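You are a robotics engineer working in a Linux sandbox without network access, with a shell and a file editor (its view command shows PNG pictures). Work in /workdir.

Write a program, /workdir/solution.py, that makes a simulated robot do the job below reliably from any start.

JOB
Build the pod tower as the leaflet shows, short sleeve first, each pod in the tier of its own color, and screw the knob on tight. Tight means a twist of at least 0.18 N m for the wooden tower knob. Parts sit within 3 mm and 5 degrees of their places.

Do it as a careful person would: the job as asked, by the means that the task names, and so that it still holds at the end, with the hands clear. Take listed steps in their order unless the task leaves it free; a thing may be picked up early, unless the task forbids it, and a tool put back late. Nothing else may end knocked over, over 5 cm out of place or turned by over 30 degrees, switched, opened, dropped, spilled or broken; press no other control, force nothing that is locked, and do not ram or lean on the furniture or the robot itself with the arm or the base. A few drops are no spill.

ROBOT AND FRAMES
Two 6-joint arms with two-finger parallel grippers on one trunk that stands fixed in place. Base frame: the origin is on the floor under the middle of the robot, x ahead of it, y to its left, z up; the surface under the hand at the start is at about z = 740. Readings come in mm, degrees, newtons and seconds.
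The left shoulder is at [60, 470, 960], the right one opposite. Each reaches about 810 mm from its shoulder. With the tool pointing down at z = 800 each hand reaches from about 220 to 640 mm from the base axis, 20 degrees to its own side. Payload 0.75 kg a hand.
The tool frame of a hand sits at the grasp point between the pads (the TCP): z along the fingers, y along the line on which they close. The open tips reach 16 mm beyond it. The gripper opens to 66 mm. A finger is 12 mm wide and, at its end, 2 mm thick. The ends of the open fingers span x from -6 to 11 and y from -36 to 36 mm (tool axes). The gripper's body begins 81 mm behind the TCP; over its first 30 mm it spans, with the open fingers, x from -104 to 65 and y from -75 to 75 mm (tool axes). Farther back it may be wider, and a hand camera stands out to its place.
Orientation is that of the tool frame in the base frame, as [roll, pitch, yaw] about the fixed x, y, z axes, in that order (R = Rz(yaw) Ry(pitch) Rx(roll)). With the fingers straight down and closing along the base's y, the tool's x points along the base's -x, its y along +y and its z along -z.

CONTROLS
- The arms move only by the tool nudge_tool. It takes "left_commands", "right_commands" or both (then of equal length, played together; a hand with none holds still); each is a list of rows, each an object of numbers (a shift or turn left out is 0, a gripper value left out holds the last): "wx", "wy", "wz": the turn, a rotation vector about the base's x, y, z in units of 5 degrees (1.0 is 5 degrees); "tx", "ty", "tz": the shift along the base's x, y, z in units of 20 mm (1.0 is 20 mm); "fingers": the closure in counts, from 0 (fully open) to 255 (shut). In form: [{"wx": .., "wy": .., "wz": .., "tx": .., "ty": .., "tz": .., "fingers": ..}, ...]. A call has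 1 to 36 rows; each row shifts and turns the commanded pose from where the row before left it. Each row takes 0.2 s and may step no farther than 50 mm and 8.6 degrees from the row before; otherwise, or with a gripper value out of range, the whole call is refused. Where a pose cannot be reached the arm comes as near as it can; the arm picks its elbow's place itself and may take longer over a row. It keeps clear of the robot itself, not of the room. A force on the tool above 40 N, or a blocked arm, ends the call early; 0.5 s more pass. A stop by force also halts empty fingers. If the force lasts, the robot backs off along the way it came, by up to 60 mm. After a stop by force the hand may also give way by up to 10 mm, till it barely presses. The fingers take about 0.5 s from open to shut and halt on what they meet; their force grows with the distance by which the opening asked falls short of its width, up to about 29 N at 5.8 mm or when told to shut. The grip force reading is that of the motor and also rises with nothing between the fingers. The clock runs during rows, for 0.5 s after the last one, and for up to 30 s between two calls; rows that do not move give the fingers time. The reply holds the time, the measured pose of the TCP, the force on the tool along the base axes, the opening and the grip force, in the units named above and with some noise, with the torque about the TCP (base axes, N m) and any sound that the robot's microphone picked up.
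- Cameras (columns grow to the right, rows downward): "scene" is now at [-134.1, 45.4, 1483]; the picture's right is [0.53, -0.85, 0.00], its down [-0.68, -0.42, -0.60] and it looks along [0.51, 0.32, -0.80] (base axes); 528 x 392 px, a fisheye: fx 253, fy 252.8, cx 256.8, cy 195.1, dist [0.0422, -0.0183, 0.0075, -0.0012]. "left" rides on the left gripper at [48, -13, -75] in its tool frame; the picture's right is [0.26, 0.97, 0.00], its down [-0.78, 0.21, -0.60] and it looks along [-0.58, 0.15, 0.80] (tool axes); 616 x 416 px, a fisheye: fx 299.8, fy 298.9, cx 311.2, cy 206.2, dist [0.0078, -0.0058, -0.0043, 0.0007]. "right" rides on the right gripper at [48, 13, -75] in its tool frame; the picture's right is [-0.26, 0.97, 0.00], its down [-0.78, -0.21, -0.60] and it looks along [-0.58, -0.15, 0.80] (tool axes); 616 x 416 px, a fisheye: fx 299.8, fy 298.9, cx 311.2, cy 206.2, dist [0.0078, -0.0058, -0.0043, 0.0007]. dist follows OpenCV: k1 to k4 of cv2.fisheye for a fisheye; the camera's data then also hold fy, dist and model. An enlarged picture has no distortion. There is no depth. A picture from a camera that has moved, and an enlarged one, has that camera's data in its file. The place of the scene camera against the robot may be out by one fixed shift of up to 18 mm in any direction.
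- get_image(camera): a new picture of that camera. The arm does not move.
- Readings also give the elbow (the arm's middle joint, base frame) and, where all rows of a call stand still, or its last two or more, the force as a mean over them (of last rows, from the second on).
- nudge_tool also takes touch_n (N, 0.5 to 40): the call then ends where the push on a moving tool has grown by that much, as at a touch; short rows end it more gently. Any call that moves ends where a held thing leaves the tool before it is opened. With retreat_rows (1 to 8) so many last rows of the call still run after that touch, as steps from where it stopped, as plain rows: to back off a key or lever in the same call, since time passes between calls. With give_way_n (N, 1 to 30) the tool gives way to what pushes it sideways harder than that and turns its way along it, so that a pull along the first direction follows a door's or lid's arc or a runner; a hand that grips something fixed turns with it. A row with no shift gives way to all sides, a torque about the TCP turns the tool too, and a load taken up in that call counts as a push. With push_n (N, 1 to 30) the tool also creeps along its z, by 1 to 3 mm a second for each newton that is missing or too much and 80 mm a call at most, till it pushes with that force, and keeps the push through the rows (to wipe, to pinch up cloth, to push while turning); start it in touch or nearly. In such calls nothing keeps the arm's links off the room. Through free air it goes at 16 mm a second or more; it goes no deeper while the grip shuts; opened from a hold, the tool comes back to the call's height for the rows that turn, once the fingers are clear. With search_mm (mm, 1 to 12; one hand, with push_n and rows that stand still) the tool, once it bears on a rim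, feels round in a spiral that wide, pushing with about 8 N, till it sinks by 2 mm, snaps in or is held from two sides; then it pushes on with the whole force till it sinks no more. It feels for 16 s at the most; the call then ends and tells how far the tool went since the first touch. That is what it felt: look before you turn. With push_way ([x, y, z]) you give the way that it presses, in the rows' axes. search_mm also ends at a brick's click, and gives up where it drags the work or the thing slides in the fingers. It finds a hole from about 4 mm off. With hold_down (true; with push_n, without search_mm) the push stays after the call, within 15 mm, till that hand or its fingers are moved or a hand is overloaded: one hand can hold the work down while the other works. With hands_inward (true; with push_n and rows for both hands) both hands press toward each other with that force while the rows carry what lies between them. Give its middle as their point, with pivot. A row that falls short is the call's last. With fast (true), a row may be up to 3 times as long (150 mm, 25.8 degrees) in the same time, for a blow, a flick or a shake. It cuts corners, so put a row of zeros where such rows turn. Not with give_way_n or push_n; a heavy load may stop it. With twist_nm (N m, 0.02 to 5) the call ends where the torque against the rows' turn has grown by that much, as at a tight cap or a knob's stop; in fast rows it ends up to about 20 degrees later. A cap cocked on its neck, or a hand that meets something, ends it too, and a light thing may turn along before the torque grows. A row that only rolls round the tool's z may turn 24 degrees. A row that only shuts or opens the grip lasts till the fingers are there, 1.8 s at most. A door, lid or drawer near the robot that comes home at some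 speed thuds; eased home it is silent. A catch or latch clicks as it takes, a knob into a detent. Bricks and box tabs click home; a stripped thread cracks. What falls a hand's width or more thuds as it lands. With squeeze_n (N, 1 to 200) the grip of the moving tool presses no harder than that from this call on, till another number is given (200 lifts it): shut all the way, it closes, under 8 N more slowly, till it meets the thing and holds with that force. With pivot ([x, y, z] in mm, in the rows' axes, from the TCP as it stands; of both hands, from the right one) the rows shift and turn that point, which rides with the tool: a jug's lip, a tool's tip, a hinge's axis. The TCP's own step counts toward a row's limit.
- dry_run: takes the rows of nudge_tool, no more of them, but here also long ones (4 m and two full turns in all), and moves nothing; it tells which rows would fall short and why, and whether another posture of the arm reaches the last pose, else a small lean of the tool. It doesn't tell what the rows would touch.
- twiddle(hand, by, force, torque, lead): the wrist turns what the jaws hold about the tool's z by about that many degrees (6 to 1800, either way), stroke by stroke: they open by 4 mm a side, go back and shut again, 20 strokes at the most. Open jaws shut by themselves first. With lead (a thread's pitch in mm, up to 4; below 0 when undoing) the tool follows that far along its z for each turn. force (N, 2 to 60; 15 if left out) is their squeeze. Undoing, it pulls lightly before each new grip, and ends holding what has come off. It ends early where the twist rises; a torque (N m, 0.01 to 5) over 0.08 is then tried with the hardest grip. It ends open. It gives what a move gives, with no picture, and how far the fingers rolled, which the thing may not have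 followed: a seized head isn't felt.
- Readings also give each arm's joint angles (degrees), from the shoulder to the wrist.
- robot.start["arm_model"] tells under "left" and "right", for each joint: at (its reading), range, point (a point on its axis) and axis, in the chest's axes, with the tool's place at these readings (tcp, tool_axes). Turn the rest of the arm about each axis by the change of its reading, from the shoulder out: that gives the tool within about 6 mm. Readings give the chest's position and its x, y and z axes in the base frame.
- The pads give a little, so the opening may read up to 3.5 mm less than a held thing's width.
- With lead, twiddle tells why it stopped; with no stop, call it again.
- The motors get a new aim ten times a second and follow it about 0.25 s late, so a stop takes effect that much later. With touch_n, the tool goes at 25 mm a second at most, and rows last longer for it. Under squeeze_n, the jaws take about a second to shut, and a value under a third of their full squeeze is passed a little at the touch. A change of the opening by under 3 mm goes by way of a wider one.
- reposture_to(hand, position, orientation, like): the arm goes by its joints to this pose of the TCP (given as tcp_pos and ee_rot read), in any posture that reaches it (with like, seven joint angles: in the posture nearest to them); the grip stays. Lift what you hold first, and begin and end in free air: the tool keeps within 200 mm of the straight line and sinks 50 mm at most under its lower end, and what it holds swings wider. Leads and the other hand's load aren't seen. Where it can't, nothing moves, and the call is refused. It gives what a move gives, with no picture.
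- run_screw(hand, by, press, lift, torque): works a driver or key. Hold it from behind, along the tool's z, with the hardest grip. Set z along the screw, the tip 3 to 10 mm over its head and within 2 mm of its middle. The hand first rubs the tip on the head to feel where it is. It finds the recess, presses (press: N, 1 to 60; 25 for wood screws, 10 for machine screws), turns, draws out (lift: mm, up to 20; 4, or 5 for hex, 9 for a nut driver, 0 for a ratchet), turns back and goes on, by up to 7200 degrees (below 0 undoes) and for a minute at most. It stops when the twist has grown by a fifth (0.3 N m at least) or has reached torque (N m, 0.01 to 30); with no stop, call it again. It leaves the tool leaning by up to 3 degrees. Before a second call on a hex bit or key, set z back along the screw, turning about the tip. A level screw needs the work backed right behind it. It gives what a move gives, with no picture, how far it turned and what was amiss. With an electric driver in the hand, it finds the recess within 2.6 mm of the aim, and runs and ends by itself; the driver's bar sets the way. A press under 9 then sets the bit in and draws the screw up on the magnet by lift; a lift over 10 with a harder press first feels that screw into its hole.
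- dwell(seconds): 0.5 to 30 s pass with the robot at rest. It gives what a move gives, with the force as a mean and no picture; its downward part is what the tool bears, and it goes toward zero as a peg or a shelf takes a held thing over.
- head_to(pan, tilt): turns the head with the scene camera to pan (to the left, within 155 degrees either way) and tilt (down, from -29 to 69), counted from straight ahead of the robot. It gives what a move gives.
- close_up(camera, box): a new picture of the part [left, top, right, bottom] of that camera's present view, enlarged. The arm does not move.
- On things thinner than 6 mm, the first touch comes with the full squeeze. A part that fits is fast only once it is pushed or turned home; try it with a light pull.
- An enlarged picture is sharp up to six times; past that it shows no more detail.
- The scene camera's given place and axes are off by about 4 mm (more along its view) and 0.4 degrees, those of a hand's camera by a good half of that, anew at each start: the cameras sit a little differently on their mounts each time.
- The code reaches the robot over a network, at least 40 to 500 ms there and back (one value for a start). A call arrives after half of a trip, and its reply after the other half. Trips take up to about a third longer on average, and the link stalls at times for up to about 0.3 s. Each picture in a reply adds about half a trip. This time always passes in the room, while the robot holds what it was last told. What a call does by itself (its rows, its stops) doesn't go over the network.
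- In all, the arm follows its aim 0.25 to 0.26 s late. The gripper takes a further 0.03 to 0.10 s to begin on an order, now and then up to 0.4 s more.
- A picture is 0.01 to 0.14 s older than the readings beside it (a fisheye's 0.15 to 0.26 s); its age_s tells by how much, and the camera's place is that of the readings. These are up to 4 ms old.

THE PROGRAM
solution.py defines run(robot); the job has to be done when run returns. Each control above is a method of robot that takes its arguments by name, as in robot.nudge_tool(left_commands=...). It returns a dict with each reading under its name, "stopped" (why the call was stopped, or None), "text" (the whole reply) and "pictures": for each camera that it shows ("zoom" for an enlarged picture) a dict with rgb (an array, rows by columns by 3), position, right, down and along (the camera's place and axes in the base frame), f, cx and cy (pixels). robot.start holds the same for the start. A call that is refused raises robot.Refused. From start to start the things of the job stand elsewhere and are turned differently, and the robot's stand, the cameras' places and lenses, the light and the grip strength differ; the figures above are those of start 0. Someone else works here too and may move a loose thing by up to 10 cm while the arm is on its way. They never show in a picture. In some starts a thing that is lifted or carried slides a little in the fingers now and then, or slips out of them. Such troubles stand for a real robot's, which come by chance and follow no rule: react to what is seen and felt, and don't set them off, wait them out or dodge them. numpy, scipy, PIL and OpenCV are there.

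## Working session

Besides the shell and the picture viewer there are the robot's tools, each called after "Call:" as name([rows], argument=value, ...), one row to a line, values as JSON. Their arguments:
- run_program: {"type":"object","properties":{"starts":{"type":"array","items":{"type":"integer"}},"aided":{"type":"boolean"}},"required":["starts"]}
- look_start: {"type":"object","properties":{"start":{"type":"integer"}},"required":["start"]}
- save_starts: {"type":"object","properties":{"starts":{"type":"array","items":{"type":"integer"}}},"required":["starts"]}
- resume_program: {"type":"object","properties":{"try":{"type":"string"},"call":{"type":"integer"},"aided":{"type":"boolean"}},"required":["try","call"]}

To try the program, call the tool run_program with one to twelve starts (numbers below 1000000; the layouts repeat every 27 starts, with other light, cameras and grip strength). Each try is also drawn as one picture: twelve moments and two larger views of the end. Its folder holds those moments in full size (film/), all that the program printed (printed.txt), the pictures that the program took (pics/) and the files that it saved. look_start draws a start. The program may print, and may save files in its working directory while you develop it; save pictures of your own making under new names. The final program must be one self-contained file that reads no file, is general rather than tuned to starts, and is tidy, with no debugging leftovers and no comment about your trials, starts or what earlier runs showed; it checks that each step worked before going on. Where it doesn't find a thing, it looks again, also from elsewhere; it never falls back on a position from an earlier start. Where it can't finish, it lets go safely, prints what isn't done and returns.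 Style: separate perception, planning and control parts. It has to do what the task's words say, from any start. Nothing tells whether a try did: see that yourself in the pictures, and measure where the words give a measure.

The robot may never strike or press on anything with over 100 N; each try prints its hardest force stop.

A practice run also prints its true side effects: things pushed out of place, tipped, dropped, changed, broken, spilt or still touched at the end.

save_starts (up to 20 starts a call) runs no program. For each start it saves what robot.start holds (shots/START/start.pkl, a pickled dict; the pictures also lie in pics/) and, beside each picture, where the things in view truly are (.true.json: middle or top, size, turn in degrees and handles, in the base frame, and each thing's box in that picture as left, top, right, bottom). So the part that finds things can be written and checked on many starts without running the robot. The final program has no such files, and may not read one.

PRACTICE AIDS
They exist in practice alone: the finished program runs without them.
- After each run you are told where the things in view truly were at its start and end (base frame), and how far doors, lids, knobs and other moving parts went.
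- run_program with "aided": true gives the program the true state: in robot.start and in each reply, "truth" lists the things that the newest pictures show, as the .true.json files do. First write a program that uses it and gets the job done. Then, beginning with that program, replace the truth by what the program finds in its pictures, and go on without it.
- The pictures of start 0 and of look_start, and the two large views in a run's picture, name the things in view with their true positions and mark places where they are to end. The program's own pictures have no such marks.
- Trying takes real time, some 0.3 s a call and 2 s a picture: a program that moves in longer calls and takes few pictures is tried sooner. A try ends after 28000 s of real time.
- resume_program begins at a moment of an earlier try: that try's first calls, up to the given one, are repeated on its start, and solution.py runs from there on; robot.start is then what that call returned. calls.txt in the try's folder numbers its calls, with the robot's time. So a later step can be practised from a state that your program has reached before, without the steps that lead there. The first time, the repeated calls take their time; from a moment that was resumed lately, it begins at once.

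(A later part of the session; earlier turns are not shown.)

```bash
cd /workdir; cat dev/src/00_head.py dev/src/10_geometry.py dev/src/20_parts.py
```

```text
"""Builds the pod tower: short sleeve, red tier, red pods, long sleeve, green tier,
green pods, ferrule and knob, on the post of the foot.

Lengths are in mm and angles in degrees, in the robot's base frame, unless noted.
"""
import copy
import itertools
from collections import Counter
from contextlib import suppress
from dataclasses import dataclass, replace

import cv2
import numpy as np
from scipy.optimize import least_squares, linear_sum_assignment
from scipy.spatial import ConvexHull
from scipy.spatial.transform import Rotation


# ======================================================================================
# Geometry: poses, cameras and the arms' kinematics
# ======================================================================================

HANDS = ("left", "right")
SIDE = {"left": 1.0, "right": -1.0}
SHOULDER = {hand: np.array([60.0, 470.0 * SIDE[hand], 960.0]) for hand in HANDS}
UPPER_ARM = np.array([59.6, 0.0, 300.0])
FOREARM = 300.0
WRIST_TO_TCP = 199.7
FLANGE_TO_TOOL = np.array([[0.0, 0, 1], [0, 1, 0], [-1, 0, 0]])
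TOOL_DOWN = np.diag([-1.0, 1, -1])
TABLE = 740.0
FULL_OPENING = 66.0
UP = np.array([0.0, 0, 1])


def rx(degrees):
    c, s = np.cos(np.radians(degrees)), np.sin(np.radians(degrees))
    return np.array([[1, 0, 0], [0, c, -s], [0, s, c]])


def ry(degrees):
    c, s = np.cos(np.radians(degrees)), np.sin(np.radians(degrees))
    return np.array([[c, 0, s], [0, 1, 0], [-s, 0, c]])


def rz(degrees):
    c, s = np.cos(np.radians(degrees)), np.sin(np.radians(degrees))
    return np.array([[c, -s, 0], [s, c, 0], [0, 0, 1]])


def turn(vector):
    """The rotation matrix of a rotation vector in degrees."""
    return cv2.Rodrigues(np.radians(np.asarray(vector, float)))[0]


def turn_of(matrix):
    """The rotation vector, in degrees, of a rotation matrix."""
    return Rotation.from_matrix(matrix).as_rotvec(degrees=True)


def norm(v):
    return np.linalg.norm(v, axis=-1)


def unit(v):
    return v / (norm(v)[..., None] + 1e-12)


def heading(v):
    return np.degrees(np.arctan2(v[1], v[0]))


def angle_between(a, b):
    return np.degrees(np.arccos(np.clip(unit(a) @ unit(b), -1, 1)))


def wrap(angle, period=360.0):
    return (angle + period / 2) % period - period / 2


def ring(radius, z=0.0, count=32):
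    a = np.linspace(0, 2 * np.pi, count, endpoint=False)
    return np.stack([radius * np.cos(a), radius * np.sin(a), np.full(count, float(z))], 1)


class Pose:
    """A rigid placement, or a stack of them: position p and axes R (as columns)."""

    def __init__(self, p=(0, 0, 0), R=None):
        self.p = np.array(p, float)
        self.R = np.eye(3) if R is None else np.array(R, float)

    @staticmethod
    def stack(poses):
        return Pose([pose.p for pose in poses], [pose.R for pose in poses])

    def __getitem__(self, index):
        return Pose(self.p[index], self.R[index])

    def __matmul__(self, other):
        return Pose(self.p + (self.R @ other.p[..., None])[..., 0], self.R @ other.R)

    def inv(self):
        return Pose(-self.R.T @ self.p, self.R.T)

    def to_world(self, points):
        return np.asarray(points, float) @ self.R.T + self.p

    def to_local(self, points):
        return (np.asarray(points, float) - self.p) @ self.R

    def shifted(self, by):
        return Pose(self.p + by, self.R)

    def toward(self, other, share):
        return Pose(self.p + share * (other.p - self.p),
                    turn(share * turn_of(other.R @ self.R.T)) @ self.R)

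    @property
    def yaw(self):
        return heading(self.R[:, 0])

    @property
    def lean(self):
        return angle_between(self.R[:, 2], UP)


def tool_axes(azimuth, tilt, roll=0.0):
    """Fingers down, then leaning their tips by tilt toward the azimuth."""
    return rz(azimuth) @ ry(-tilt) @ TOOL_DOWN @ rz(roll)


class Camera:
    """A picture with its lens and the pose from which it was taken."""

    def __init__(self, picture):
        axes = np.array([picture["right"], picture["down"], picture["along"]], float).T
        u, _, v = np.linalg.svd(axes)
        self.told = self.pose = Pose(picture["position"], u @ v)
        self.focal = np.array([picture["f"], picture.get("fy", picture["f"])], float)
        self.centre = np.array([picture["cx"], picture["cy"]], float)
        self.dist = picture.get("dist")
        self.rgb = picture["rgb"]
        self.size = np.array(self.rgb.shape[1::-1])

    def at(self, pose):
        moved = copy.copy(self)
        moved.pose = pose
        return moved

    def _spread(self, angle):
        return 1 + sum(k * angle ** (2 * i + 2) for i, k in enumerate(self.dist))

    def pixel_of(self, local):
        if self.dist is None:
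            flat = local[..., :2] / np.maximum(local[..., 2:], 1e-3)
        else:
            r = norm(local[..., :2]) + 1e-9
            angle = np.arctan2(r, local[..., 2])
            flat = local[..., :2] * (angle * self._spread(angle) / r)[..., None]
        return flat * self.focal + self.centre

    def project(self, points):
        return self.pixel_of(self.pose.to_local(points))

    def ray(self, pixels):
        flat = (np.asarray(pixels, float) - self.centre) / self.focal
        if self.dist is not None:
            r = norm(flat) + 1e-9
            angle = r
            for _ in range(6):
                angle = r / self._spread(angle)
            local = np.concatenate([flat * (np.sin(angle) / r)[..., None], np.cos(angle)[..., None]], -1)
        else:
            local = unit(np.concatenate([flat, np.ones_like(flat[..., :1])], -1))
        return local @ self.pose.R.T

    def on_level(self, pixels, z):
        ray = self.ray(pixels)
        return self.pose.p + ray * ((z - self.pose.p[2]) / ray[..., 2])[..., None]

    def shows(self, pixels, margin=0):
        return np.all((pixels >= margin) & (pixels <= self.size - 1 - margin), axis=-1)


def arm_points(hand, q):
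    """Elbow, wrist and tool pose of the nominal arm at six joint angles."""
    s = -SIDE[hand]
    R = rz(s * q[0]) @ ry(q[1])
    elbow = SHOULDER[hand] + R @ UPPER_ARM
    R = R @ ry(q[2] - 90)
    wrist = elbow + FOREARM * R[:, 0]
    R = R @ rx(s * q[3]) @ ry(q[4]) @ rx(s * q[5])
    return elbow, wrist, Pose(wrist + WRIST_TO_TCP * R[:, 0], R @ FLANGE_TO_TOOL)


def forward(hand, q):
    return arm_points(hand, q)[2]


def inverse(hand, tool):
    """Joint angles of the nominal arm, elbow up and wrist bent down; NaN out of reach."""
    s = -SIDE[hand]
    wrist = tool.p - WRIST_TO_TCP * tool.R[..., 2] - SHOULDER[hand]
    x, y, z = np.moveaxis(wrist, -1, 0)
    upper = norm(UPPER_ARM)
    span = np.where((norm(wrist) > 100) & (norm(wrist) < upper + FOREARM), norm(wrist), np.nan)
    azimuth, slope = np.arctan2(y, x), np.arctan2(np.hypot(x, y), z)
    rising = slope - np.arccos((span ** 2 + upper ** 2 - FOREARM ** 2) / (2 * span * upper))
    falling = slope + np.arccos((span ** 2 + FOREARM ** 2 - upper ** 2) / (2 * span * FOREARM))
    shoulder = rising - np.arctan2(UPPER_ARM[0], UPPER_ARM[2])
    along = np.stack([np.sin(falling) * np.cos(azimuth), np.sin(falling) * np.sin(azimuth), np.cos(falling)], -1)
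    across = np.stack([-np.sin(azimuth), np.cos(azimuth), 0 * azimuth], -1)
    m = np.stack([along, across, np.cross(along, across)], -2) @ tool.R @ FLANGE_TO_TOOL.T
    twist, roll = np.arctan2(m[..., 1, 0], -m[..., 2, 0]), np.arctan2(m[..., 0, 1], m[..., 0, 2])
    bend = np.arccos(np.clip(m[..., 0, 0], -1, 1))
    return np.degrees(np.stack([s * azimuth, shoulder, falling - shoulder, s * twist, bend, s * roll], -1))


HAND_CAMERA = {
    "left": Pose([48.0, -12.46, -75.45], turn(np.degrees([-0.5444, -0.4187, 1.2652]))),
    "right": Pose([48.0, 12.46, -75.45], turn(np.degrees([-0.4482, -0.5833, 1.7599]))),
}


class ArmModel:
    """Where a hand and its camera truly are, given the joint readings."""

    # Spread of the joints' zeros, the base's shift and lean, the camera's shift and turn.
    SPREAD = np.array([2, 1, 1, 4, 3, 4] + [5, 5, 4] + [0.4, 0.4] + [3, 3, 3] + [0.3, 0.3, 0.3])

    def __init__(self, hand, errors=None):
        errors = np.zeros(len(self.SPREAD)) if errors is None else np.asarray(errors, float)
        self.hand = hand
        self.zeros = errors[:6]
        lean = turn([errors[9], errors[10], 0])
        self.base = Pose(SHOULDER[hand] + errors[6:9] - lean @ SHOULDER[hand], lean)
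        mount = HAND_CAMERA[hand]
        self.mount = Pose(mount.p + errors[11:14], turn(errors[14:17]) @ mount.R)

    def tool(self, q):
        return self.base @ forward(self.hand, q + self.zeros)

    def joints(self, tool):
        return inverse(self.hand, self.base.inv() @ tool) - self.zeros

    def readings(self, camera):
        """The joint readings at which a picture of the hand's camera was taken."""
        return inverse(self.hand, camera.told @ HAND_CAMERA[self.hand].inv())

    def locate(self, camera):
        return camera.at(self.tool(self.readings(camera)) @ self.mount)


# ======================================================================================
# Shapes of the parts and of the gripper
# ======================================================================================


def rounded_square(half, corner, z, count=48):
    """Points round a square with rounded corners."""
    along = np.linspace(-1, 1, count // 4 - 2) * (half - corner)
    arc = np.radians([30, 60])
    side = np.r_[np.stack([np.full_like(along, half), along], 1),
                 half - corner + corner * np.stack([np.cos(arc), np.sin(arc)], 1)]
    side = np.c_[side, np.full(len(side), float(z))]
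    return np.concatenate([side @ rz(a).T for a in (0, 90, 180, 270)])


def lattice(*axes):
    """All points with coordinates from the given lists."""
    return np.array(list(itertools.product(*axes)), float)


class Solid:
    """A convex body, given by its corners."""

    def __init__(self, corners):
        self.corners = np.asarray(corners, float)
        self.planes = np.unique(ConvexHull(self.corners).equations.round(5), axis=0)

    def hides(self, points, eye, margin):
        """Which of the points the body, grown by the margin, hides from the eye."""
        outside = points @ self.planes[:, :3].T + self.planes[:, 3] - margin
        rate = (eye - points) @ self.planes[:, :3].T
        share = -outside / np.where(abs(rate) < 1e-9, 1e-9, rate)
        enter = np.where(rate < 0, share, 0).max(1)
        leave = np.where(rate >= 0, share, 1).min(1)
        return np.maximum(enter, 0) < leave


class Shape:
    """A part's body and the edges that show in pictures; its origin is the middle of its underside.

    The fingers take it at the height pinch, where it is width wide; aim tells how exactly it has to
    meet the stud. A square part looks the same every 90 degrees, a two-way part also upside down.
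    """

    def __init__(self, paint, height, radius, pinch=0.0, width=0.0, aim=0.5, square=False, two_way=False):
        self.paint, self.height, self.radius, self.aim = paint, height, radius, aim
        self.pinch, self.width, self.square, self.two_way = pinch, width, square, two_way
        self.solids, self.cones, self.curves, self.spots = [], [], [], {}

    def loop(self, points):
        self.curves.append((points, unit(np.roll(points, -1, 0) - np.roll(points, 1, 0))))
        return self

    def rim(self, radius, z, centre=(0, 0), count=32):
        return self.loop(ring(radius, z, min(count, int(4 * radius))) + [*centre, 0])

    def cone(self, r0, z0, r1, z1, lower=True, upper=True):
        self.solids.append(Solid(np.r_[ring(r0, z0, 20), ring(r1, z1, 20)]))
        self.cones.append((r0, z0, r1, z1))
        for radius, z, sharp in ((r0, z0, lower), (r1, z1, upper)):
            if sharp:
                self.rim(radius, z)
        return self

    def slab(self, half, corner, z0, z1, count=48):
        self.solids.append(Solid(np.r_[rounded_square(half, corner, z0, 16), rounded_square(half, corner, z1, 16)]))
        return self.loop(rounded_square(half, corner, z0, count)).loop(rounded_square(half, corner, z1, count))

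    def post(self, half, z0, z1):
        self.solids.append(Solid(lattice((-half, half), (-half, half), (z0, z1))))
        for x, y in lattice((-half, half), (-half, half)):
            self.curves.append((np.linspace([x, y, z0 + 2], [x, y, z1 - 2], 16), np.tile(UP, (16, 1))))
        return self

    def showing(self, paint, *points):
        """Names points of the surface that bear the paint."""
        self.spots[paint] = np.concatenate(points)
        return self

    @property
    def corners(self):
        return np.concatenate([solid.corners for solid in self.solids])

    @property
    def cloud(self):
        """Points all through the body."""
        outline, middle = np.concatenate([points[::2] for points, _ in self.curves]), self.height / 2 * UP
        return np.concatenate([outline * [share, share, 1] for share in (1, 0.7, 0.4, 0.1)] + [[middle]])

    def hides(self, points, eye, margin):
        return np.any([solid.hides(points, eye, margin) for solid in self.solids], axis=0)

    def edges(self, eye):
        """Points of the edges and outlines that an eye sees, with their directions; fewer where they crowd."""
        curves = list(self.curves)
        for r0, z0, r1, z1 in self.cones:
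            cosine = (r0 - (r0 - r1) / (z1 - z0) * (eye[2] - z0)) / max(norm(eye[:2]), 1e-6)
            shares = np.linspace(0, 1, min(int(z1 - z0) // 2, 14) + 2)[1:-1, None]
            for sign in (1, -1) if abs(cosine) < 1 else ():
                out = rz(heading(eye) + sign * np.degrees(np.arccos(cosine)))[:, 0]
                low, high = r0 * out + z0 * UP, r1 * out + z1 * UP
                curves.append((low + shares * (high - low), np.tile(unit(high - low), (len(shares), 1))))
        points, tangents = (np.concatenate(column) for column in zip(*curves))
        seen = ~self.hides(points, eye, -0.4)
        rays = unit(points[seen] - eye)
        seen[seen] = np.tril(rays @ rays.T > np.cos(1.5 / norm(eye)), -1).sum(1) < 2
        return points[seen], tangents[seen]

    def flips(self):
        """The turns, end over end, after which it looks the same."""
        return [Pose(), Pose([0, 0, self.height], ry(180))][:1 + self.two_way]

    def rests(self):
        """The ways in which it can lie on a level, with its middle over the origin; upright first."""
        rests = [Pose()]
        if not self.square:
            outline = np.unique([(side * r, z) for r0, z0, r1, z1 in self.cones
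                                 for r, z in ((r0, z0), (r1, z1)) for side in (1, -1)], axis=0)
            hull = ConvexHull(outline)
            for ends, (out, up, offset) in zip(hull.simplices, hull.equations):
                wide = norm(outline[ends[0]] - outline[ends[1]]) > 6
                if wide and (out > 0.01 or (up > 0.99 and not self.two_way)):
                    axes = ry(90 + np.degrees(np.arctan2(up, out)))
                    rests.append(Pose([-axes[0, 2] * self.height / 2, 0, -offset], axes))
        return rests


HOLES = 34.0 * np.array([[1, 1], [-1, 1], [-1, -1], [1, -1]])
FOOT_PLATE, TIER_PLATE, TIER_HALF, POD_BODY, POST_TOP = 14.0, 5.0, 61.0, 28.0, 169.0


def sleeve_shape(length):
    shape = Shape("steel", length, 10.5, length - 13, 21, aim=1.2, two_way=True)
    shape.cone(10.35, 0.2, 10.35, length - 0.2).rim(6.9, length - 0.4).rim(6.9, 0.4)
    shape.showing("steel", ring(10.5, 6, 10), ring(10.5, length - 6, 10))
    return shape.showing("dark", ring(3, 0, 8), ring(3, length, 8))


def tier_shape(paint):
    shape = Shape(paint, 24, 82, 16.5, 19, aim=0.6, square=True).slab(TIER_HALF, 12, 0, TIER_PLATE, 64)
    shape.slab(9.4, 4, TIER_PLATE, 24, 24).loop(rounded_square(5, 0.5, 24, 20))
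    for hole in HOLES:
        shape.rim(20.3, TIER_PLATE, hole, 20)
    bar = lattice(np.linspace(-54, 54, 9), (-6, 6), [TIER_PLATE])
    return shape.showing(paint, bar, bar @ rz(90))


def pod_shape(paint):
    shape = Shape(paint, 44, 23, 38.5, 46).cone(15.4, 0, 19.7, POD_BODY, upper=False).cone(22.8, POD_BODY, 22.8, 44)
    shape.showing(paint, ring(17, 44, 12), ring(22.8, 36, 10), ring(17.6, 14, 10), ring(9, 0, 6))
    return shape.rim(11.6, 44).showing("pale", ring(8.5, 44, 10))


SHAPES = {
    "foot": Shape("dark", POST_TOP, 87, 75, 9, square=True).slab(61.8, 4, 0.7, FOOT_PLATE - 0.7, 80)
    .post(4.45, FOOT_PLATE, 138).cone(2.85, 143, 2.85, POST_TOP - 0.6, lower=False)
    .showing("dark", rounded_square(52, 4, FOOT_PLATE, 32)),
    "red tier": tier_shape("red"),
    "green tier": tier_shape("green"),
    "red pod": pod_shape("red"),
    "green pod": pod_shape("green"),
    "knob": Shape("wood", 34, 17, 23.5, 34).cone(11, 0, 11, 18, upper=False).cone(17, 18, 17, 29)
    .cone(17, 29, 12, 34, lower=False).showing("wood", ring(8, 34, 10), ring(14.5, 31.5, 10), ring(14, 18, 10)),
    "ferrule": Shape("brass", 12, 14, 6, 28, two_way=True).cone(13.3, 0, 14, 0.7, upper=False)
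    .cone(14, 0.7, 14, 11.3).cone(14, 11.3, 13.3, 12, lower=False).rim(4.3, 12).rim(4.3, 0)
    .showing("brass", ring(9.5, 12, 12), ring(9.5, 0, 12)),
    "long sleeve": sleeve_shape(54),
    "short sleeve": sleeve_shape(28),
}


def leaflet_steps():
    """The leaflet's steps: a kind of part, the kind that bears it, and its seats in the bearer's frame."""
    steps, level = [], FOOT_PLATE
    for kind in ("short sleeve", "red tier", "long sleeve", "green tier", "ferrule", "knob"):
        steps.append((kind, "foot", [Pose([0, 0, level])]))
        if kind.endswith("tier"):
            steps.append((kind.replace("tier", "pod"), kind, [Pose([*hole, TIER_PLATE - POD_BODY]) for hole in HOLES]))
        level += SHAPES[kind].height
    return steps


STEPS = leaflet_steps()
ALL_KINDS = ["foot"] + [kind for kind, _, seats in STEPS for _ in seats]


class Part:
    """One thing of the job and where it is thought to be."""

    def __init__(self, kind, pose, shape=None):
        self.kind, self.pose = kind, pose
        self.shape = shape or SHAPES[kind]

    def at(self, pose):
        return Part(self.kind, pose, self.shape)

    def moved(self, motion):
        return self.at(motion @ self.pose)

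    @property
    def middle(self):
        return self.pose.to_world([0, 0, self.shape.height / 2])

    @property
    def corners(self):
        return self.pose.to_world(self.shape.corners)

    def hides(self, points, eye, margin):
        return self.shape.hides(self.pose.to_local(points), self.pose.to_local(eye), margin)


def held_endwise(load):
    """Whether a part, given in a tool's frame, has its two ends against the jaws."""
    return abs(load.pose.R[1, 2]) > 0.7


def held_width(load):
    return load.shape.height if held_endwise(load) else load.shape.width


# Cuts through a finger: where along the tool's z, from and to along its x, from and to out from the opening.
FINGER = np.array([[16, -4, 8, 0.5, 2.5], [-40, -18, 20, 6, 20], [-52, -25, 32, 7.5, 25], [-78, -25, 34, 9, 38]])
PADS = np.array([2.0, 0, 8])  # where in the tool's frame a part is pinched
TIPS = np.array([0.5, 0, 11.5])  # and where, if the reach is short
FINGER_FRONTS = {0: np.array([-5.8, 0, 9]), 180: np.array([9.5, 0, 9])}  # for each roll, where the fingers press


def fingers_at(tool, opening):
    """The two fingers, as a thing that may hide others."""
    shape = Shape("dark", 0, 110)
    for side in (1, -1):
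        cuts = [lattice(cut[1:3], side * (opening / 2 + cut[3:]), cut[:1]) for cut in FINGER]
        shape.solids += [Solid(np.concatenate(cuts[:2])), Solid(np.concatenate(cuts[1:]))]
    return Part("fingers", tool, shape)


def finger_points():
    """Points on the outside of the shut fingers."""
    points = []
    for z in np.arange(16, -79, -5.0):
        x0, x1, inner, outer = (np.interp(-z, -FINGER[:, 0], column) for column in FINGER.T[1:])
        points.append(lattice(np.linspace(x0, x1, int(x1 - x0) // 8 + 2), (-outer, -inner, inner, outer), [z]))
    return np.concatenate(points)


def body_points():
    """Points on the gripper's rail, motor, two cameras and wrist."""
    boxes = (((-24, 30), (-75, 75), (-106, -78)), ((-42, 18), (-20, 20), (-133, -85)),
             ((-114, -42), (-21, 21), (-130, -90)), ((30, 67), (-26, 26), (-110, -72)),
             ((-32, 32), (-32, 32), (-235, -110)))
    points = []
    for box in boxes:
        inside = lattice(*(np.linspace(low, high, (high - low) // 13 + 2) for low, high in box))
        points.append(inside[(inside[..., None] == box).any((1, 2))])
    return np.concatenate(points)


FINGER_POINTS, BODY_POINTS = finger_points(), body_points()
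```

```bash
cd /workdir; cat dev/src/40_calib.py dev/src/50_plan.py
```

```text
# ======================================================================================
# Perception: learning the errors of the arms and cameras from the pods' lids
# ======================================================================================

POD_TOP = np.array([0, 0, SHAPES["red pod"].height])


class Calibration:
    """Adjusts both arm models, the scene camera and the pods' places until all sightings agree."""

    SCENE_SPREAD = np.array([11, 11, 11, 0.4, 0.4, 0.4])

    def __init__(self, scene, pods):
        self.scene, self.kinds = scene, [pod.kind for pod in pods]
        self.lids = np.array([pod.pose.to_world(POD_TOP) for pod in pods])
        self.sightings = []
        self.spread = np.r_[ArmModel.SPREAD, ArmModel.SPREAD, self.SCENE_SPREAD, np.full(2 * len(pods), 50.0)]
        self.values = np.zeros(len(self.spread))

    def unpack(self, values):
        """The arm models, the motion that corrects the scene camera, and the lids' places."""
        left, right, scene, lids = np.split(values, np.cumsum([len(ArmModel.SPREAD)] * 2 + [6]))
        return ({"left": ArmModel("left", left), "right": ArmModel("right", right)},
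                nudge(Pose(self.scene.pose.p), scene), self.lids + lids.reshape(-1, 2) @ np.eye(2, 3))

    def misses(self, values):
        """By how much each lid is seen away from where it should be, in units of the expected noise."""
        models, correction, lids = self.unpack(values)
        misses = [(self.scene.at(correction @ self.scene.pose).project(lids) - self.scene.project(self.lids)) / 0.4]
        for hand, q, camera, numbers, pixels in self.sightings:
            misses.append((camera.at(models[hand].tool(q) @ models[hand].mount).project(lids[numbers]) - pixels) / 0.6)
        return np.concatenate(misses)

    def add(self, hand, camera, pods):
        """Takes in the pods that a hand's camera has seen; tells whether they could be told apart."""
        models, _, lids = self.unpack(self.values)
        seen = np.array([pod.pose.to_world(POD_TOP) for pod in pods]).reshape(-1, 3)
        numbers, chosen = self._pair(seen, [pod.kind for pod in pods], lids)
        if len(numbers) < 3:
            return False
        self.sightings.append((hand, models[hand].readings(camera), camera, numbers, camera.project(seen[chosen])))
        self.values = least_squares(self._residuals, self.values, x_scale=self.spread, max_nfev=12).x
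        return True

    def _residuals(self, values):
        misses = self.misses(values)
        soft = 1 + (norm(misses)[:, None] / 3) ** 2
        return np.r_[(misses / soft ** 0.25).ravel(), values / self.spread]

    def _pair(self, seen, kinds, lids):
        """Matches the seen lids with the known ones, allowing for a common shift and turn."""
        alike = np.array([[a == b for b in kinds] for a in self.kinds]).reshape(len(lids), -1)
        best, pairs = -np.inf, ([], [])
        for (known, new), yaw in itertools.product(np.argwhere(alike), range(-9, 10, 3)):
            shift = norm(lids[known] - seen[new])
            distances = norm(lids[:, None] - ((seen - seen[new]) @ rz(yaw).T + lids[known])) + 1000 * ~alike
            rows, columns = linear_sum_assignment(np.minimum(distances, 30))
            worth = (30 - np.minimum(distances[rows, columns], 30)).sum() - 0.2 * shift
            if shift < 90 and worth > best:
                close = distances[rows, columns] < 30
                best, pairs = worth, (rows[close], columns[close])
        return pairs

# ======================================================================================
# Planning: room, grips, routes and places
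# ======================================================================================

JOINT_LOW = np.array([-170, -100, 28, -130, 9, -170])
JOINT_HIGH = np.array([170, 69.7, 150, 130, 120, 170])
JOINT_COMFORT = np.array([20, 20, 30, 40, 28, 20])
STAND = np.array([140.0, 795.0])  # x and z of the front edge of the robot's own stand
# Points of the wrist, motor, camera and rail in the tool's frame, and how near each may come to that edge.
BULGES = np.array([[0, 0, -200, 95], [-114, 0, -110, 62], [67, 0, -90, 65], [0, 75, -92, 82], [0, -75, -92, 82]])
LIFT = 45.0  # how far a part is lifted straight up
HOVER = 17.0  # how far over the post's tip a part waits
STAND_OFFS = (40.0, 16.0)  # how far from a tier's side the fingers wait to look, and to press
STROKE = 160.0  # the tool rolls this far to either side when it screws

# For each sort of seat: tilts of the tool, whether the grips are makeshift, and from what cost on they are tried.
USUAL_GRIPS = [(range(-170, 181, 10), False, 0.0), (range(-175, 180, 10), False, 2.5)]
GRIP_STYLES = {"post": USUAL_GRIPS, "tier": USUAL_GRIPS, "thread": [(range(1), False, 0.0)],
               "table": USUAL_GRIPS + [(range(-175, 181, 5), True, np.inf)]}


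class Room:
    """Tells how near the gripper comes to the things on the table."""

    def __init__(self, world):
        heights = world.clutter
        for part in world.parts:
            for solid in part.shape.solids:
                corners = part.pose.to_world(solid.corners)
                top = np.round(corners[:, 2].max() - TABLE)
                if part.shape.square and part.pose.lean > 1:
                    slope = (corners[solid.corners[:, 2].argmax()] - level_points(CELL)) @ part.pose.R[:, 2]
                    top = np.minimum(top, 2 * np.ceil(slope / part.pose.R[2, 2] / 2))
                heights = np.maximum(heights, footprint(corners) * top)
        self.levels = np.unique(np.maximum(heights, 1))
        self.distances = np.stack([distance_to(heights >= level) for level in self.levels], -1)

    def gap(self, points):
        above = np.maximum(points[:, 2:] - TABLE - self.levels, 0)
        return np.sqrt((look_up(self.distances, points) ** 2 + above ** 2).min())

    def gaps(self, tool, opening):
        """The room round the fingers and round the gripper's body."""
        fingers = tool.to_world(FINGER_POINTS + np.sign(FINGER_POINTS) * [0, opening / 2, 0])
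        body = tool.to_world(BODY_POINTS)
        return self.gap(fingers) * (fingers[:, 2].min() > TABLE + 1.5), min(self.gap(body), body[:, 2].min() - TABLE)

    def crowding(self, tools, opening):
        """The cost of passing through these poses; infinite where one of them doesn't fit."""
        worst = 0.0
        for tool in tools:
            fingers, body = self.gaps(tool, opening)
            if fingers < 2 or body < 8:
                return np.inf
            worst = max(worst, 1.5 * max(0, 1 - fingers / 9) ** 2 + 2 * max(0, 1 - body / 30) ** 2)
        return worst

    def leeway(self, tool, opening, load=None):
        """The least room round the gripper and round a part that it holds."""
        room = min(*self.gaps(tool, opening), tool.p[2] - TABLE)
        if load is None:
            return room
        points = load.moved(tool).pose.to_world(load.shape.cloud)
        return min(room, self.gap(points), points[:, 2].min() - TABLE)


def perches(world, camera, pixel, shape):
    """Places on a camera's line of sight, in front of the known parts, near which such a part might come to rest."""
    room = Room(replace(world, clutter=np.zeros_like(world.clutter)))  # the part itself may pass for clutter
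    places, reach, apart = [], max(shape.height, shape.radius) / 2 + 5, max(20, shape.radius / 3)
    for point in camera.on_level(np.tile(pixel, (40, 1)), TABLE + np.linspace(205, 10, 40)):
        borne = min(room.gap(point[None]), point[2] - TABLE) < reach
        if borne and (not places or norm(point - places[-1]) > apart):
            places.append(point)
        if not any(room.gap(near[None]) for near in point + ring(9, count=4)):
            break
    return np.array(places)


def posture_cost(q):
    """How awkward joint angles are; infinite out of reach or beyond their limits."""
    margin = np.minimum(q - JOINT_LOW, JOINT_HIGH - q)
    cost = (np.maximum(0, 1 - margin / JOINT_COMFORT) ** 2).sum(-1) + 0.3 * (q[..., 3] / 90) ** 2
    return np.where((margin >= 0).all(-1), cost, np.inf)


def first(plans):
    return next(filter(None, plans), None)


def cheapest(bounds, further_cost, limit=np.inf):
    """The index with the least sum of its bound and its further cost, and that sum."""
    best = None
    for index in np.argsort(bounds):
        if bounds[index] >= limit - 0.05:
            break
        cost = bounds[index] + further_cost(index)
        if cost < limit:
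            best, limit = index, cost
    return best, np.inf if best is None else limit


def usable(part, tools, makeshift):
    """Those poses of the tool on a part that point down with level jaws, raised clear of what the part rests on."""
    tips = tools.p[:, 2] + (tools.R[:, 2] @ lattice(FINGER[0, 1:3], [0], FINGER[0, :1]).T).min(1)
    floor = max(part.corners[:, 2].min() + 3 + part.shape.square * (TIER_PLATE + 1),
                TABLE + makeshift * (TIER_PLATE + 2.5))
    tools = tools.shifted(np.maximum(floor - tips, 0)[:, None] * UP)
    return tools[(abs(tools.R[:, 2, 1]) < (0.4 if makeshift else 0.13)) & (tools.R[:, 2, 2] < -0.45)]


def side_grips(part, tilt, makeshift=False):
    """Poses of the tool that take the part by its sides, tilted so against its axis.

    Makeshift grips get to more places: they use the very tips, may be aslant, and take a square hub by its edges.
    """
    shape = part.shape
    azimuths = np.arange(0, 360, 10 if makeshift else 90 if shape.square else 15)
    axes = np.array([tool_axes(a, tilt) for a in azimuths if not shape.square or abs(wrap(a, 90)) <= 30])
    grips = Pose([0, 0, shape.pinch + 3 * makeshift] - axes @ (TIPS if makeshift else PADS), axes)
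    return usable(part, part.pose @ grips, makeshift)


def end_grips(part):
    """Poses of the tool that take a lying part by its two ends."""
    axes = np.array([tool_axes(azimuth, 90, roll) for azimuth in range(0, 360, 6) for roll in (-90, 90)])
    return usable(part, part.pose @ Pose([0, 0, part.shape.height / 2] - axes @ PADS, axes), True)


def backed_off(tool):
    """The pose from which the hand looks at a part and then moves in on it."""
    back = np.maximum(45, (TABLE + 72 - tool.p[..., 2]) / -tool.R[..., 2, 2])
    return tool.shifted(-back[..., None] * tool.R[..., 2])


def wide_open(width):
    return min(width + 18, FULL_OPENING)


def just_open(width):
    return width + 10


@dataclass
class Seat:
    """A place for a part, the height over it from which it is lowered, and from how high it may slide home."""

    pose: Pose
    entry: float
    slide: float
    on: str
    bearer: Part = None


def tower_seats(world):
    """The seats of the leaflet's next step."""
    kind, poses = world.open_seats()
    if kind.endswith("pod"):
        tier = next(part for part in world.tower if part.kind == kind.replace("pod", "tier"))
        return [Seat(pose, POD_BODY + 22, 14, "tier", tier) for pose in poses]
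    to_tip = world.tip[2] - poses[0].p[2]
    if kind == "knob":
        return [Seat(poses[0], to_tip + HOVER, 0, "thread", world.foot)]
    return [Seat(poses[0], to_tip + HOVER, min(55, to_tip - 10), "post", world.foot)]


@dataclass
class Placing:
    """How a held part is seated: its pose there, and the height over that at which it is let go."""

    cost: float
    hand: str
    seat: Seat
    goal: Pose
    release: float


@dataclass
class Transfer:
    """How a part is taken to a seat; the grip is the tool's pose in the part's frame."""

    cost: float
    part: Part
    grip: Pose
    placing: Placing


class Planner:
    """Chooses hands, grips and routes in a given world. With some whim, it leaves the beaten track."""

    def __init__(self, world, models, whim=0):
        self.world, self.models, self.room = world, models, Room(world)
        self.whim, self.dice = min(0.4 * whim, 1.2), np.random.default_rng(whim)
        self._grips = {}

    def given(self, world):
        return Planner(world, self.models)

    def strain(self, hand, tools):
        """How awkward the poses are for the arm; infinite where it can't take them."""
        bulges = tools.p[..., None, :] + BULGES[:, :3] @ np.swapaxes(tools.R, -1, -2)
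        spare = (norm(np.maximum(bulges[..., ::2] - STAND, 0)) - BULGES[:, 3]).min(-1)
        cramped = np.where(spare > 0, np.maximum(1 - spare / 40, 0) ** 2, np.inf)
        return posture_cost(self.models[hand].joints(tools)) + cramped

    def approach_strain(self, hand, tools):
        return (self.strain(hand, tools) + self.strain(hand, backed_off(tools))) / 2

    def approach_crowding(self, part, tool):
        way = [tool.toward(backed_off(tool), share) for share in (0, 0.3, 0.6, 1)]
        return self.room.crowding(way, wide_open(held_width(part.moved(tool.inv()))))

    def release_height(self, width, tool, seat):
        """The lowest height over the seat at which the fingers can let go, and the cost of getting there."""
        best = (np.inf, None)
        for height in (0, 3, 6, 10, 14, 18, 25, 32, 40, 47, 54):
            fall = 1.4 * height / max(seat.slide, 1)
            if height <= seat.slide and fall < best[0]:
                cost = self.room.crowding([tool.shifted(height * UP)], just_open(width)) + fall
                best = min(best, (cost, height), key=lambda option: option[0])
        if best[1] is None:
            return best
        way = [tool.shifted(h * UP) for h in np.linspace(seat.entry, best[1], 4, endpoint=False)]
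        return best[0] + 0.3 * self.room.crowding(way, width), best[1]

    def release_for(self, hand, load, placing):
        """The height at which to let go of the load as it now lies in the fingers; None if that can't be done."""
        tool = placing.goal @ load.pose.inv()
        height = self.release_height(held_width(load), tool, placing.seat)[1]
        ends = [] if height is None else [tool.shifted(h * UP) for h in (height, placing.seat.entry)]
        return height if all(np.isfinite(self.strain(hand, end)) for end in ends) else None

    def placing(self, hand, load, seats, limit=np.inf):
        """The best way to seat a held part, or None."""
        options = [(seat, seat.pose @ Pose(R=rz(spin)) @ flip) for seat in seats for flip in load.shape.flips()
                   for spin in range(0, 360, 90 if load.shape.square else 15)]
        tools = Pose.stack([goal for _, goal in options]) @ load.pose.inv()
        bounds = sum(self.strain(hand, tools.shifted(h * UP)) for h in (seats[0].slide / 2, seats[0].entry)) / 2
        bounds[(abs(tools.R[:, 2, 1]) > 0.3) | (tools.R[:, 2, 2] > -0.4)] = np.inf
        if seats[0].on == "thread":
            bounds += np.nan_to_num(abs(self.models[hand].joints(tools)[:, 5] - STROKE * SIDE[hand])) / 60
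        releases = {}

        def further_cost(index):
            cost, releases[index] = self.release_height(held_width(load), tools[index], options[index][0])
            return cost

        index, cost = cheapest(bounds + self.whim * self.dice.random(len(bounds)), further_cost, limit)
        return None if index is None else Placing(cost, hand, *options[index], releases[index])

    def grips(self, part, tilts, makeshift):
        """For each hand and way of gripping: the least costs of its grips, the hand, the part and the tool's poses."""
        if (part, tilts, makeshift) not in self._grips:
            ways = [(0.5 * (tilt < 0), side_grips(part.at(part.pose @ flip), tilt, makeshift))
                    for tilt in tilts for flip in part.shape.flips() if abs(tilt) <= 90 or not part.shape.two_way]
            if makeshift and not part.shape.square:
                ways.append((0.5, end_grips(part)))
            groups = self._grips[part, tilts, makeshift] = []
            for (cost, tools), hand in itertools.product((way for way in ways if len(way[1].p)), HANDS):
                bounds = self.approach_strain(hand, tools) + 0.3 * self.strain(hand, tools.shifted(LIFT * UP))
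                bounds += cost + 1.5 * (tools.R[:, 2, 2] + 1) + self.whim * self.dice.random(len(bounds))
                groups.append((bounds, hand, part, tools))
        return self._grips[part, tilts, makeshift]

    def transfer(self, parts, seats, enough=0.0):
        """The best way to take one of the parts to one of the seats, or the first good enough; else None."""
        best, limit = None, np.inf
        for tilts, makeshift, wanted_above in GRIP_STYLES[seats[0].on]:
            groups = [group for part in parts if limit >= wanted_above for group in self.grips(part, tilts, makeshift)]
            for bounds, hand, part, tools in sorted(groups, key=lambda group: group[0].min()):
                index, cost = cheapest(bounds, lambda i: self.approach_crowding(part, tools[i]), limit)
                if index is not None:
                    grip = part.pose.inv() @ tools[index]
                    placing = self.placing(hand, part.at(grip.inv()), seats, limit - cost)
                    if placing:
                        limit = cost + placing.cost
                        best = Transfer(limit, part, grip, placing)
                if limit < enough:
                    return best
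        return best

    def squaring(self, tier):
        """The hand, tool pose and way in with which both open fingers press a tier in line with the foot; or None."""
        options = []
        for side, tilt, (roll, front) in itertools.product(range(0, 360, 90), range(15, 66, 5), FINGER_FRONTS.items()):
            azimuth = self.world.foot.pose.yaw + side
            axes, inward = tool_axes(azimuth, tilt, roll), rz(azimuth)[:, 0]
            tool = Pose(tier.pose.p - TIER_HALF * inward - axes @ front, axes)
            options += [(hand, tool, inward) for hand in HANDS if self.room.gaps(tool, FULL_OPENING)[1] > 15]
        ways = [Pose.stack([tool.shifted(-back * inward) for back in STAND_OFFS]) for _, tool, inward in options]
        bounds = [self.strain(hand, way).mean() + abs(way.R[0, 2, 2] + 0.8) for (hand, _, _), way in zip(options, ways)]
        index, _ = cheapest(bounds + self.dice.random(len(bounds)) * self.whim,
                            lambda i: self.room.crowding(ways[i], FULL_OPENING))
        return None if index is None else options[index]

    def peeks(self, hand, hover, load, lens):
        """Two poses near the hover from which the hand's camera sees the stud past its load, from different sides."""
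        tip, mount, width = self.world.tip, self.models[hand].mount, load.shape.width
        stud = np.concatenate([ring(5, z, 6) for z in (0, -6, -12)]) + tip
        tools = Pose.stack([hover.shifted(shift) for rise in (12, -28) for out in (35, 60, 90, 120)
                            for shift in ring(out, rise, 12)])
        sight = Sight(lens.at(mount), [fingers_at(Pose(), width), load])
        costs = self.strain(hand, tools) / 4 + norm(tools.p - hover.p) / 100
        for index in range(len(costs)):
            points, foot = tools[index].to_local(stud), self.world.foot.moved(tools[index].inv())
            costs[index] += 4 * np.mean(~sight.unhidden(points, foot) | ~lens.shows(sight.camera.project(points), 30))
        ways, poses = unit((tools @ mount).p - tip), []
        for _ in range(2):
            index, _ = cheapest(costs, lambda i: 0 if self.room.leeway(tools[i], width, load) > 15 else np.inf, 3.5)
            if index is not None:
                poses.append(tools[index])
                costs += 3.5 * np.maximum(0, 1 - norm(ways - ways[index]) / 0.55)
        return poses

    def route(self, hand, start, end, opening, load=None, margin=25):
        """Joint angles to pass through, no higher up than it takes to keep clear of everything."""
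        model = self.models[hand]
        ends = [model.tool(q) for q in (start, end)]
        at_ends = [self.room.leeway(tool, opening, load) for tool in ends]

        def shortfall(corners):
            worst = 0.0
            for a, b in zip(corners, corners[1:]):
                for share in np.linspace(0, 1, int(abs(b - a)[:5].max() / 2.5 + abs(b - a)[5] / 12) + 2)[1:]:
                    tool = model.tool(a + share * (b - a))
                    need = min(margin, *(room - 3 + 0.3 * norm(tool.p - e.p) for room, e in zip(at_ends, ends)))
                    worst = max(worst, need - self.room.leeway(tool, opening, load))
            return worst

        routes = []
        for level in TABLE + np.array([0, 110, 150, 190, 230, 270, 320]):
            corners = [start, raised(hand, start, level), raised(hand, end, level), end]
            routes.append((shortfall(corners), corners[1:]))
            if routes[-1][0] <= 0:
                break
        return min(routes, key=lambda option: option[0])[1]


def raised(hand, q, level):
    """The joint angles that lift the tool to a level, drawing it in as far as its reach demands."""
    _, wrist, tool = arm_points(hand, q)
    rise, out = level - tool.p[2], (wrist - SHOULDER[hand]) * [1, 1, 0]
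    if rise <= 0:
        return q
    reach = np.sqrt(max(585 ** 2 - (wrist[2] + rise - SHOULDER[hand][2]) ** 2, 0))
    higher = inverse(hand, tool.shifted(rise * UP - unit(out) * max(0, norm(out) - reach)))
    return higher if abs(higher - q)[3:].max() < 60 and higher[4] < JOINT_HIGH[4] else np.r_[higher[:3], q[3:]]


def lookouts(planner, hand, lens, points, bearings):
    """Easy postures with the arm at those bearings, the camera's places, and which of the points it shows from each."""
    model, options = planner.models[hand], []
    for bearing, out, height, tilt, twist, roll in lattice(bearings, (340, 450, 560), (120, 200, 290), (0, 20, 40),
                                                           (-35, 0, 35), (-130, -60, 0, 60, 130)):
        place = SHOULDER[hand] * [1, 1, 0] + out * rz(bearing)[:, 0] + (TABLE + height) * UP
        tool = Pose(place, tool_axes(bearing + twist, tilt, roll))
        if place[0] > 250 and planner.strain(hand, tool) < 0.6:
            camera = lens.at(tool @ model.mount)
            pixels, (width, depth) = camera.project(points), camera.size
            plain = (pixels[:, 1] < 0.55 * depth) | (abs(pixels[:, 0] - camera.centre[0]) < 0.13 * width)
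            seen = camera.shows(pixels, 45) & plain & (norm(points - camera.pose.p) < HAND_SIGHT)
            options.append((model.joints(tool), camera.pose.p, seen))
    return (np.array(column) for column in zip(*options))


def varied_lookouts(planner, hand, lens, lids):
    """Postures, each unlike those before it, from which the hand's camera sees many of the lids."""
    bearings = heading(lids.mean(0) - SHOULDER[hand]) + np.array([-25, 0, 25])
    postures, _, seen = lookouts(planner, hand, lens, lids, bearings)
    scaled, counts = postures / [15, 12, 18, 22, 18, 70], seen.sum(1)
    novelty = np.where(counts >= 3, 3.0, 0.0)
    while novelty.max() > 0:
        index = (novelty * np.sqrt(counts)).argmax()
        novelty[index] = 0
        if planner.room.leeway(planner.models[hand].tool(postures[index]), FULL_OPENING) > 50:
            novelty = np.minimum(np.where(novelty == 3.0, 9.0, novelty), norm(scaled - scaled[index]))
            yield postures[index]


def searching_lookouts(planner, lenses, points, odds):
    """Hands and postures, each showing most of the points, weighted by their odds, that those before it left out."""
    options = [(hand, *option) for hand in HANDS
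               for option in zip(*lookouts(planner, hand, lenses[hand], points, -SIDE[hand] * np.arange(-10, 80, 20)))]
    eyes = np.array([eye for _, _, eye, _ in options])
    worth = np.array([seen * (eye - points)[:, 2] / np.maximum(norm(points - eye), 240) ** 3
                      for _, _, eye, seen in options])
    if planner.world.tower:
        tower = Solid(np.concatenate([part.corners for part in planner.world.tower]))
        beside = ~tower.hides(points, points + UP / 100, 3)
        for row, (_, _, eye, seen) in zip(worth, options):
            row[seen & beside] *= ~tower.hides(points[seen & beside], eye, -3)
    while (worth @ odds).max() > 0:
        index = (worth @ odds).argmax()
        hand, q, _, _ = options[index]
        if planner.room.leeway(planner.models[hand].tool(q), FULL_OPENING) > 35:
            odds = np.where(worth[index] > 0, 0.15 * odds, odds)
            worth *= np.minimum(0.2 + norm(eyes - eyes[index]) / 170, 1)[:, None]
            yield hand, q
        worth[index] = 0
```

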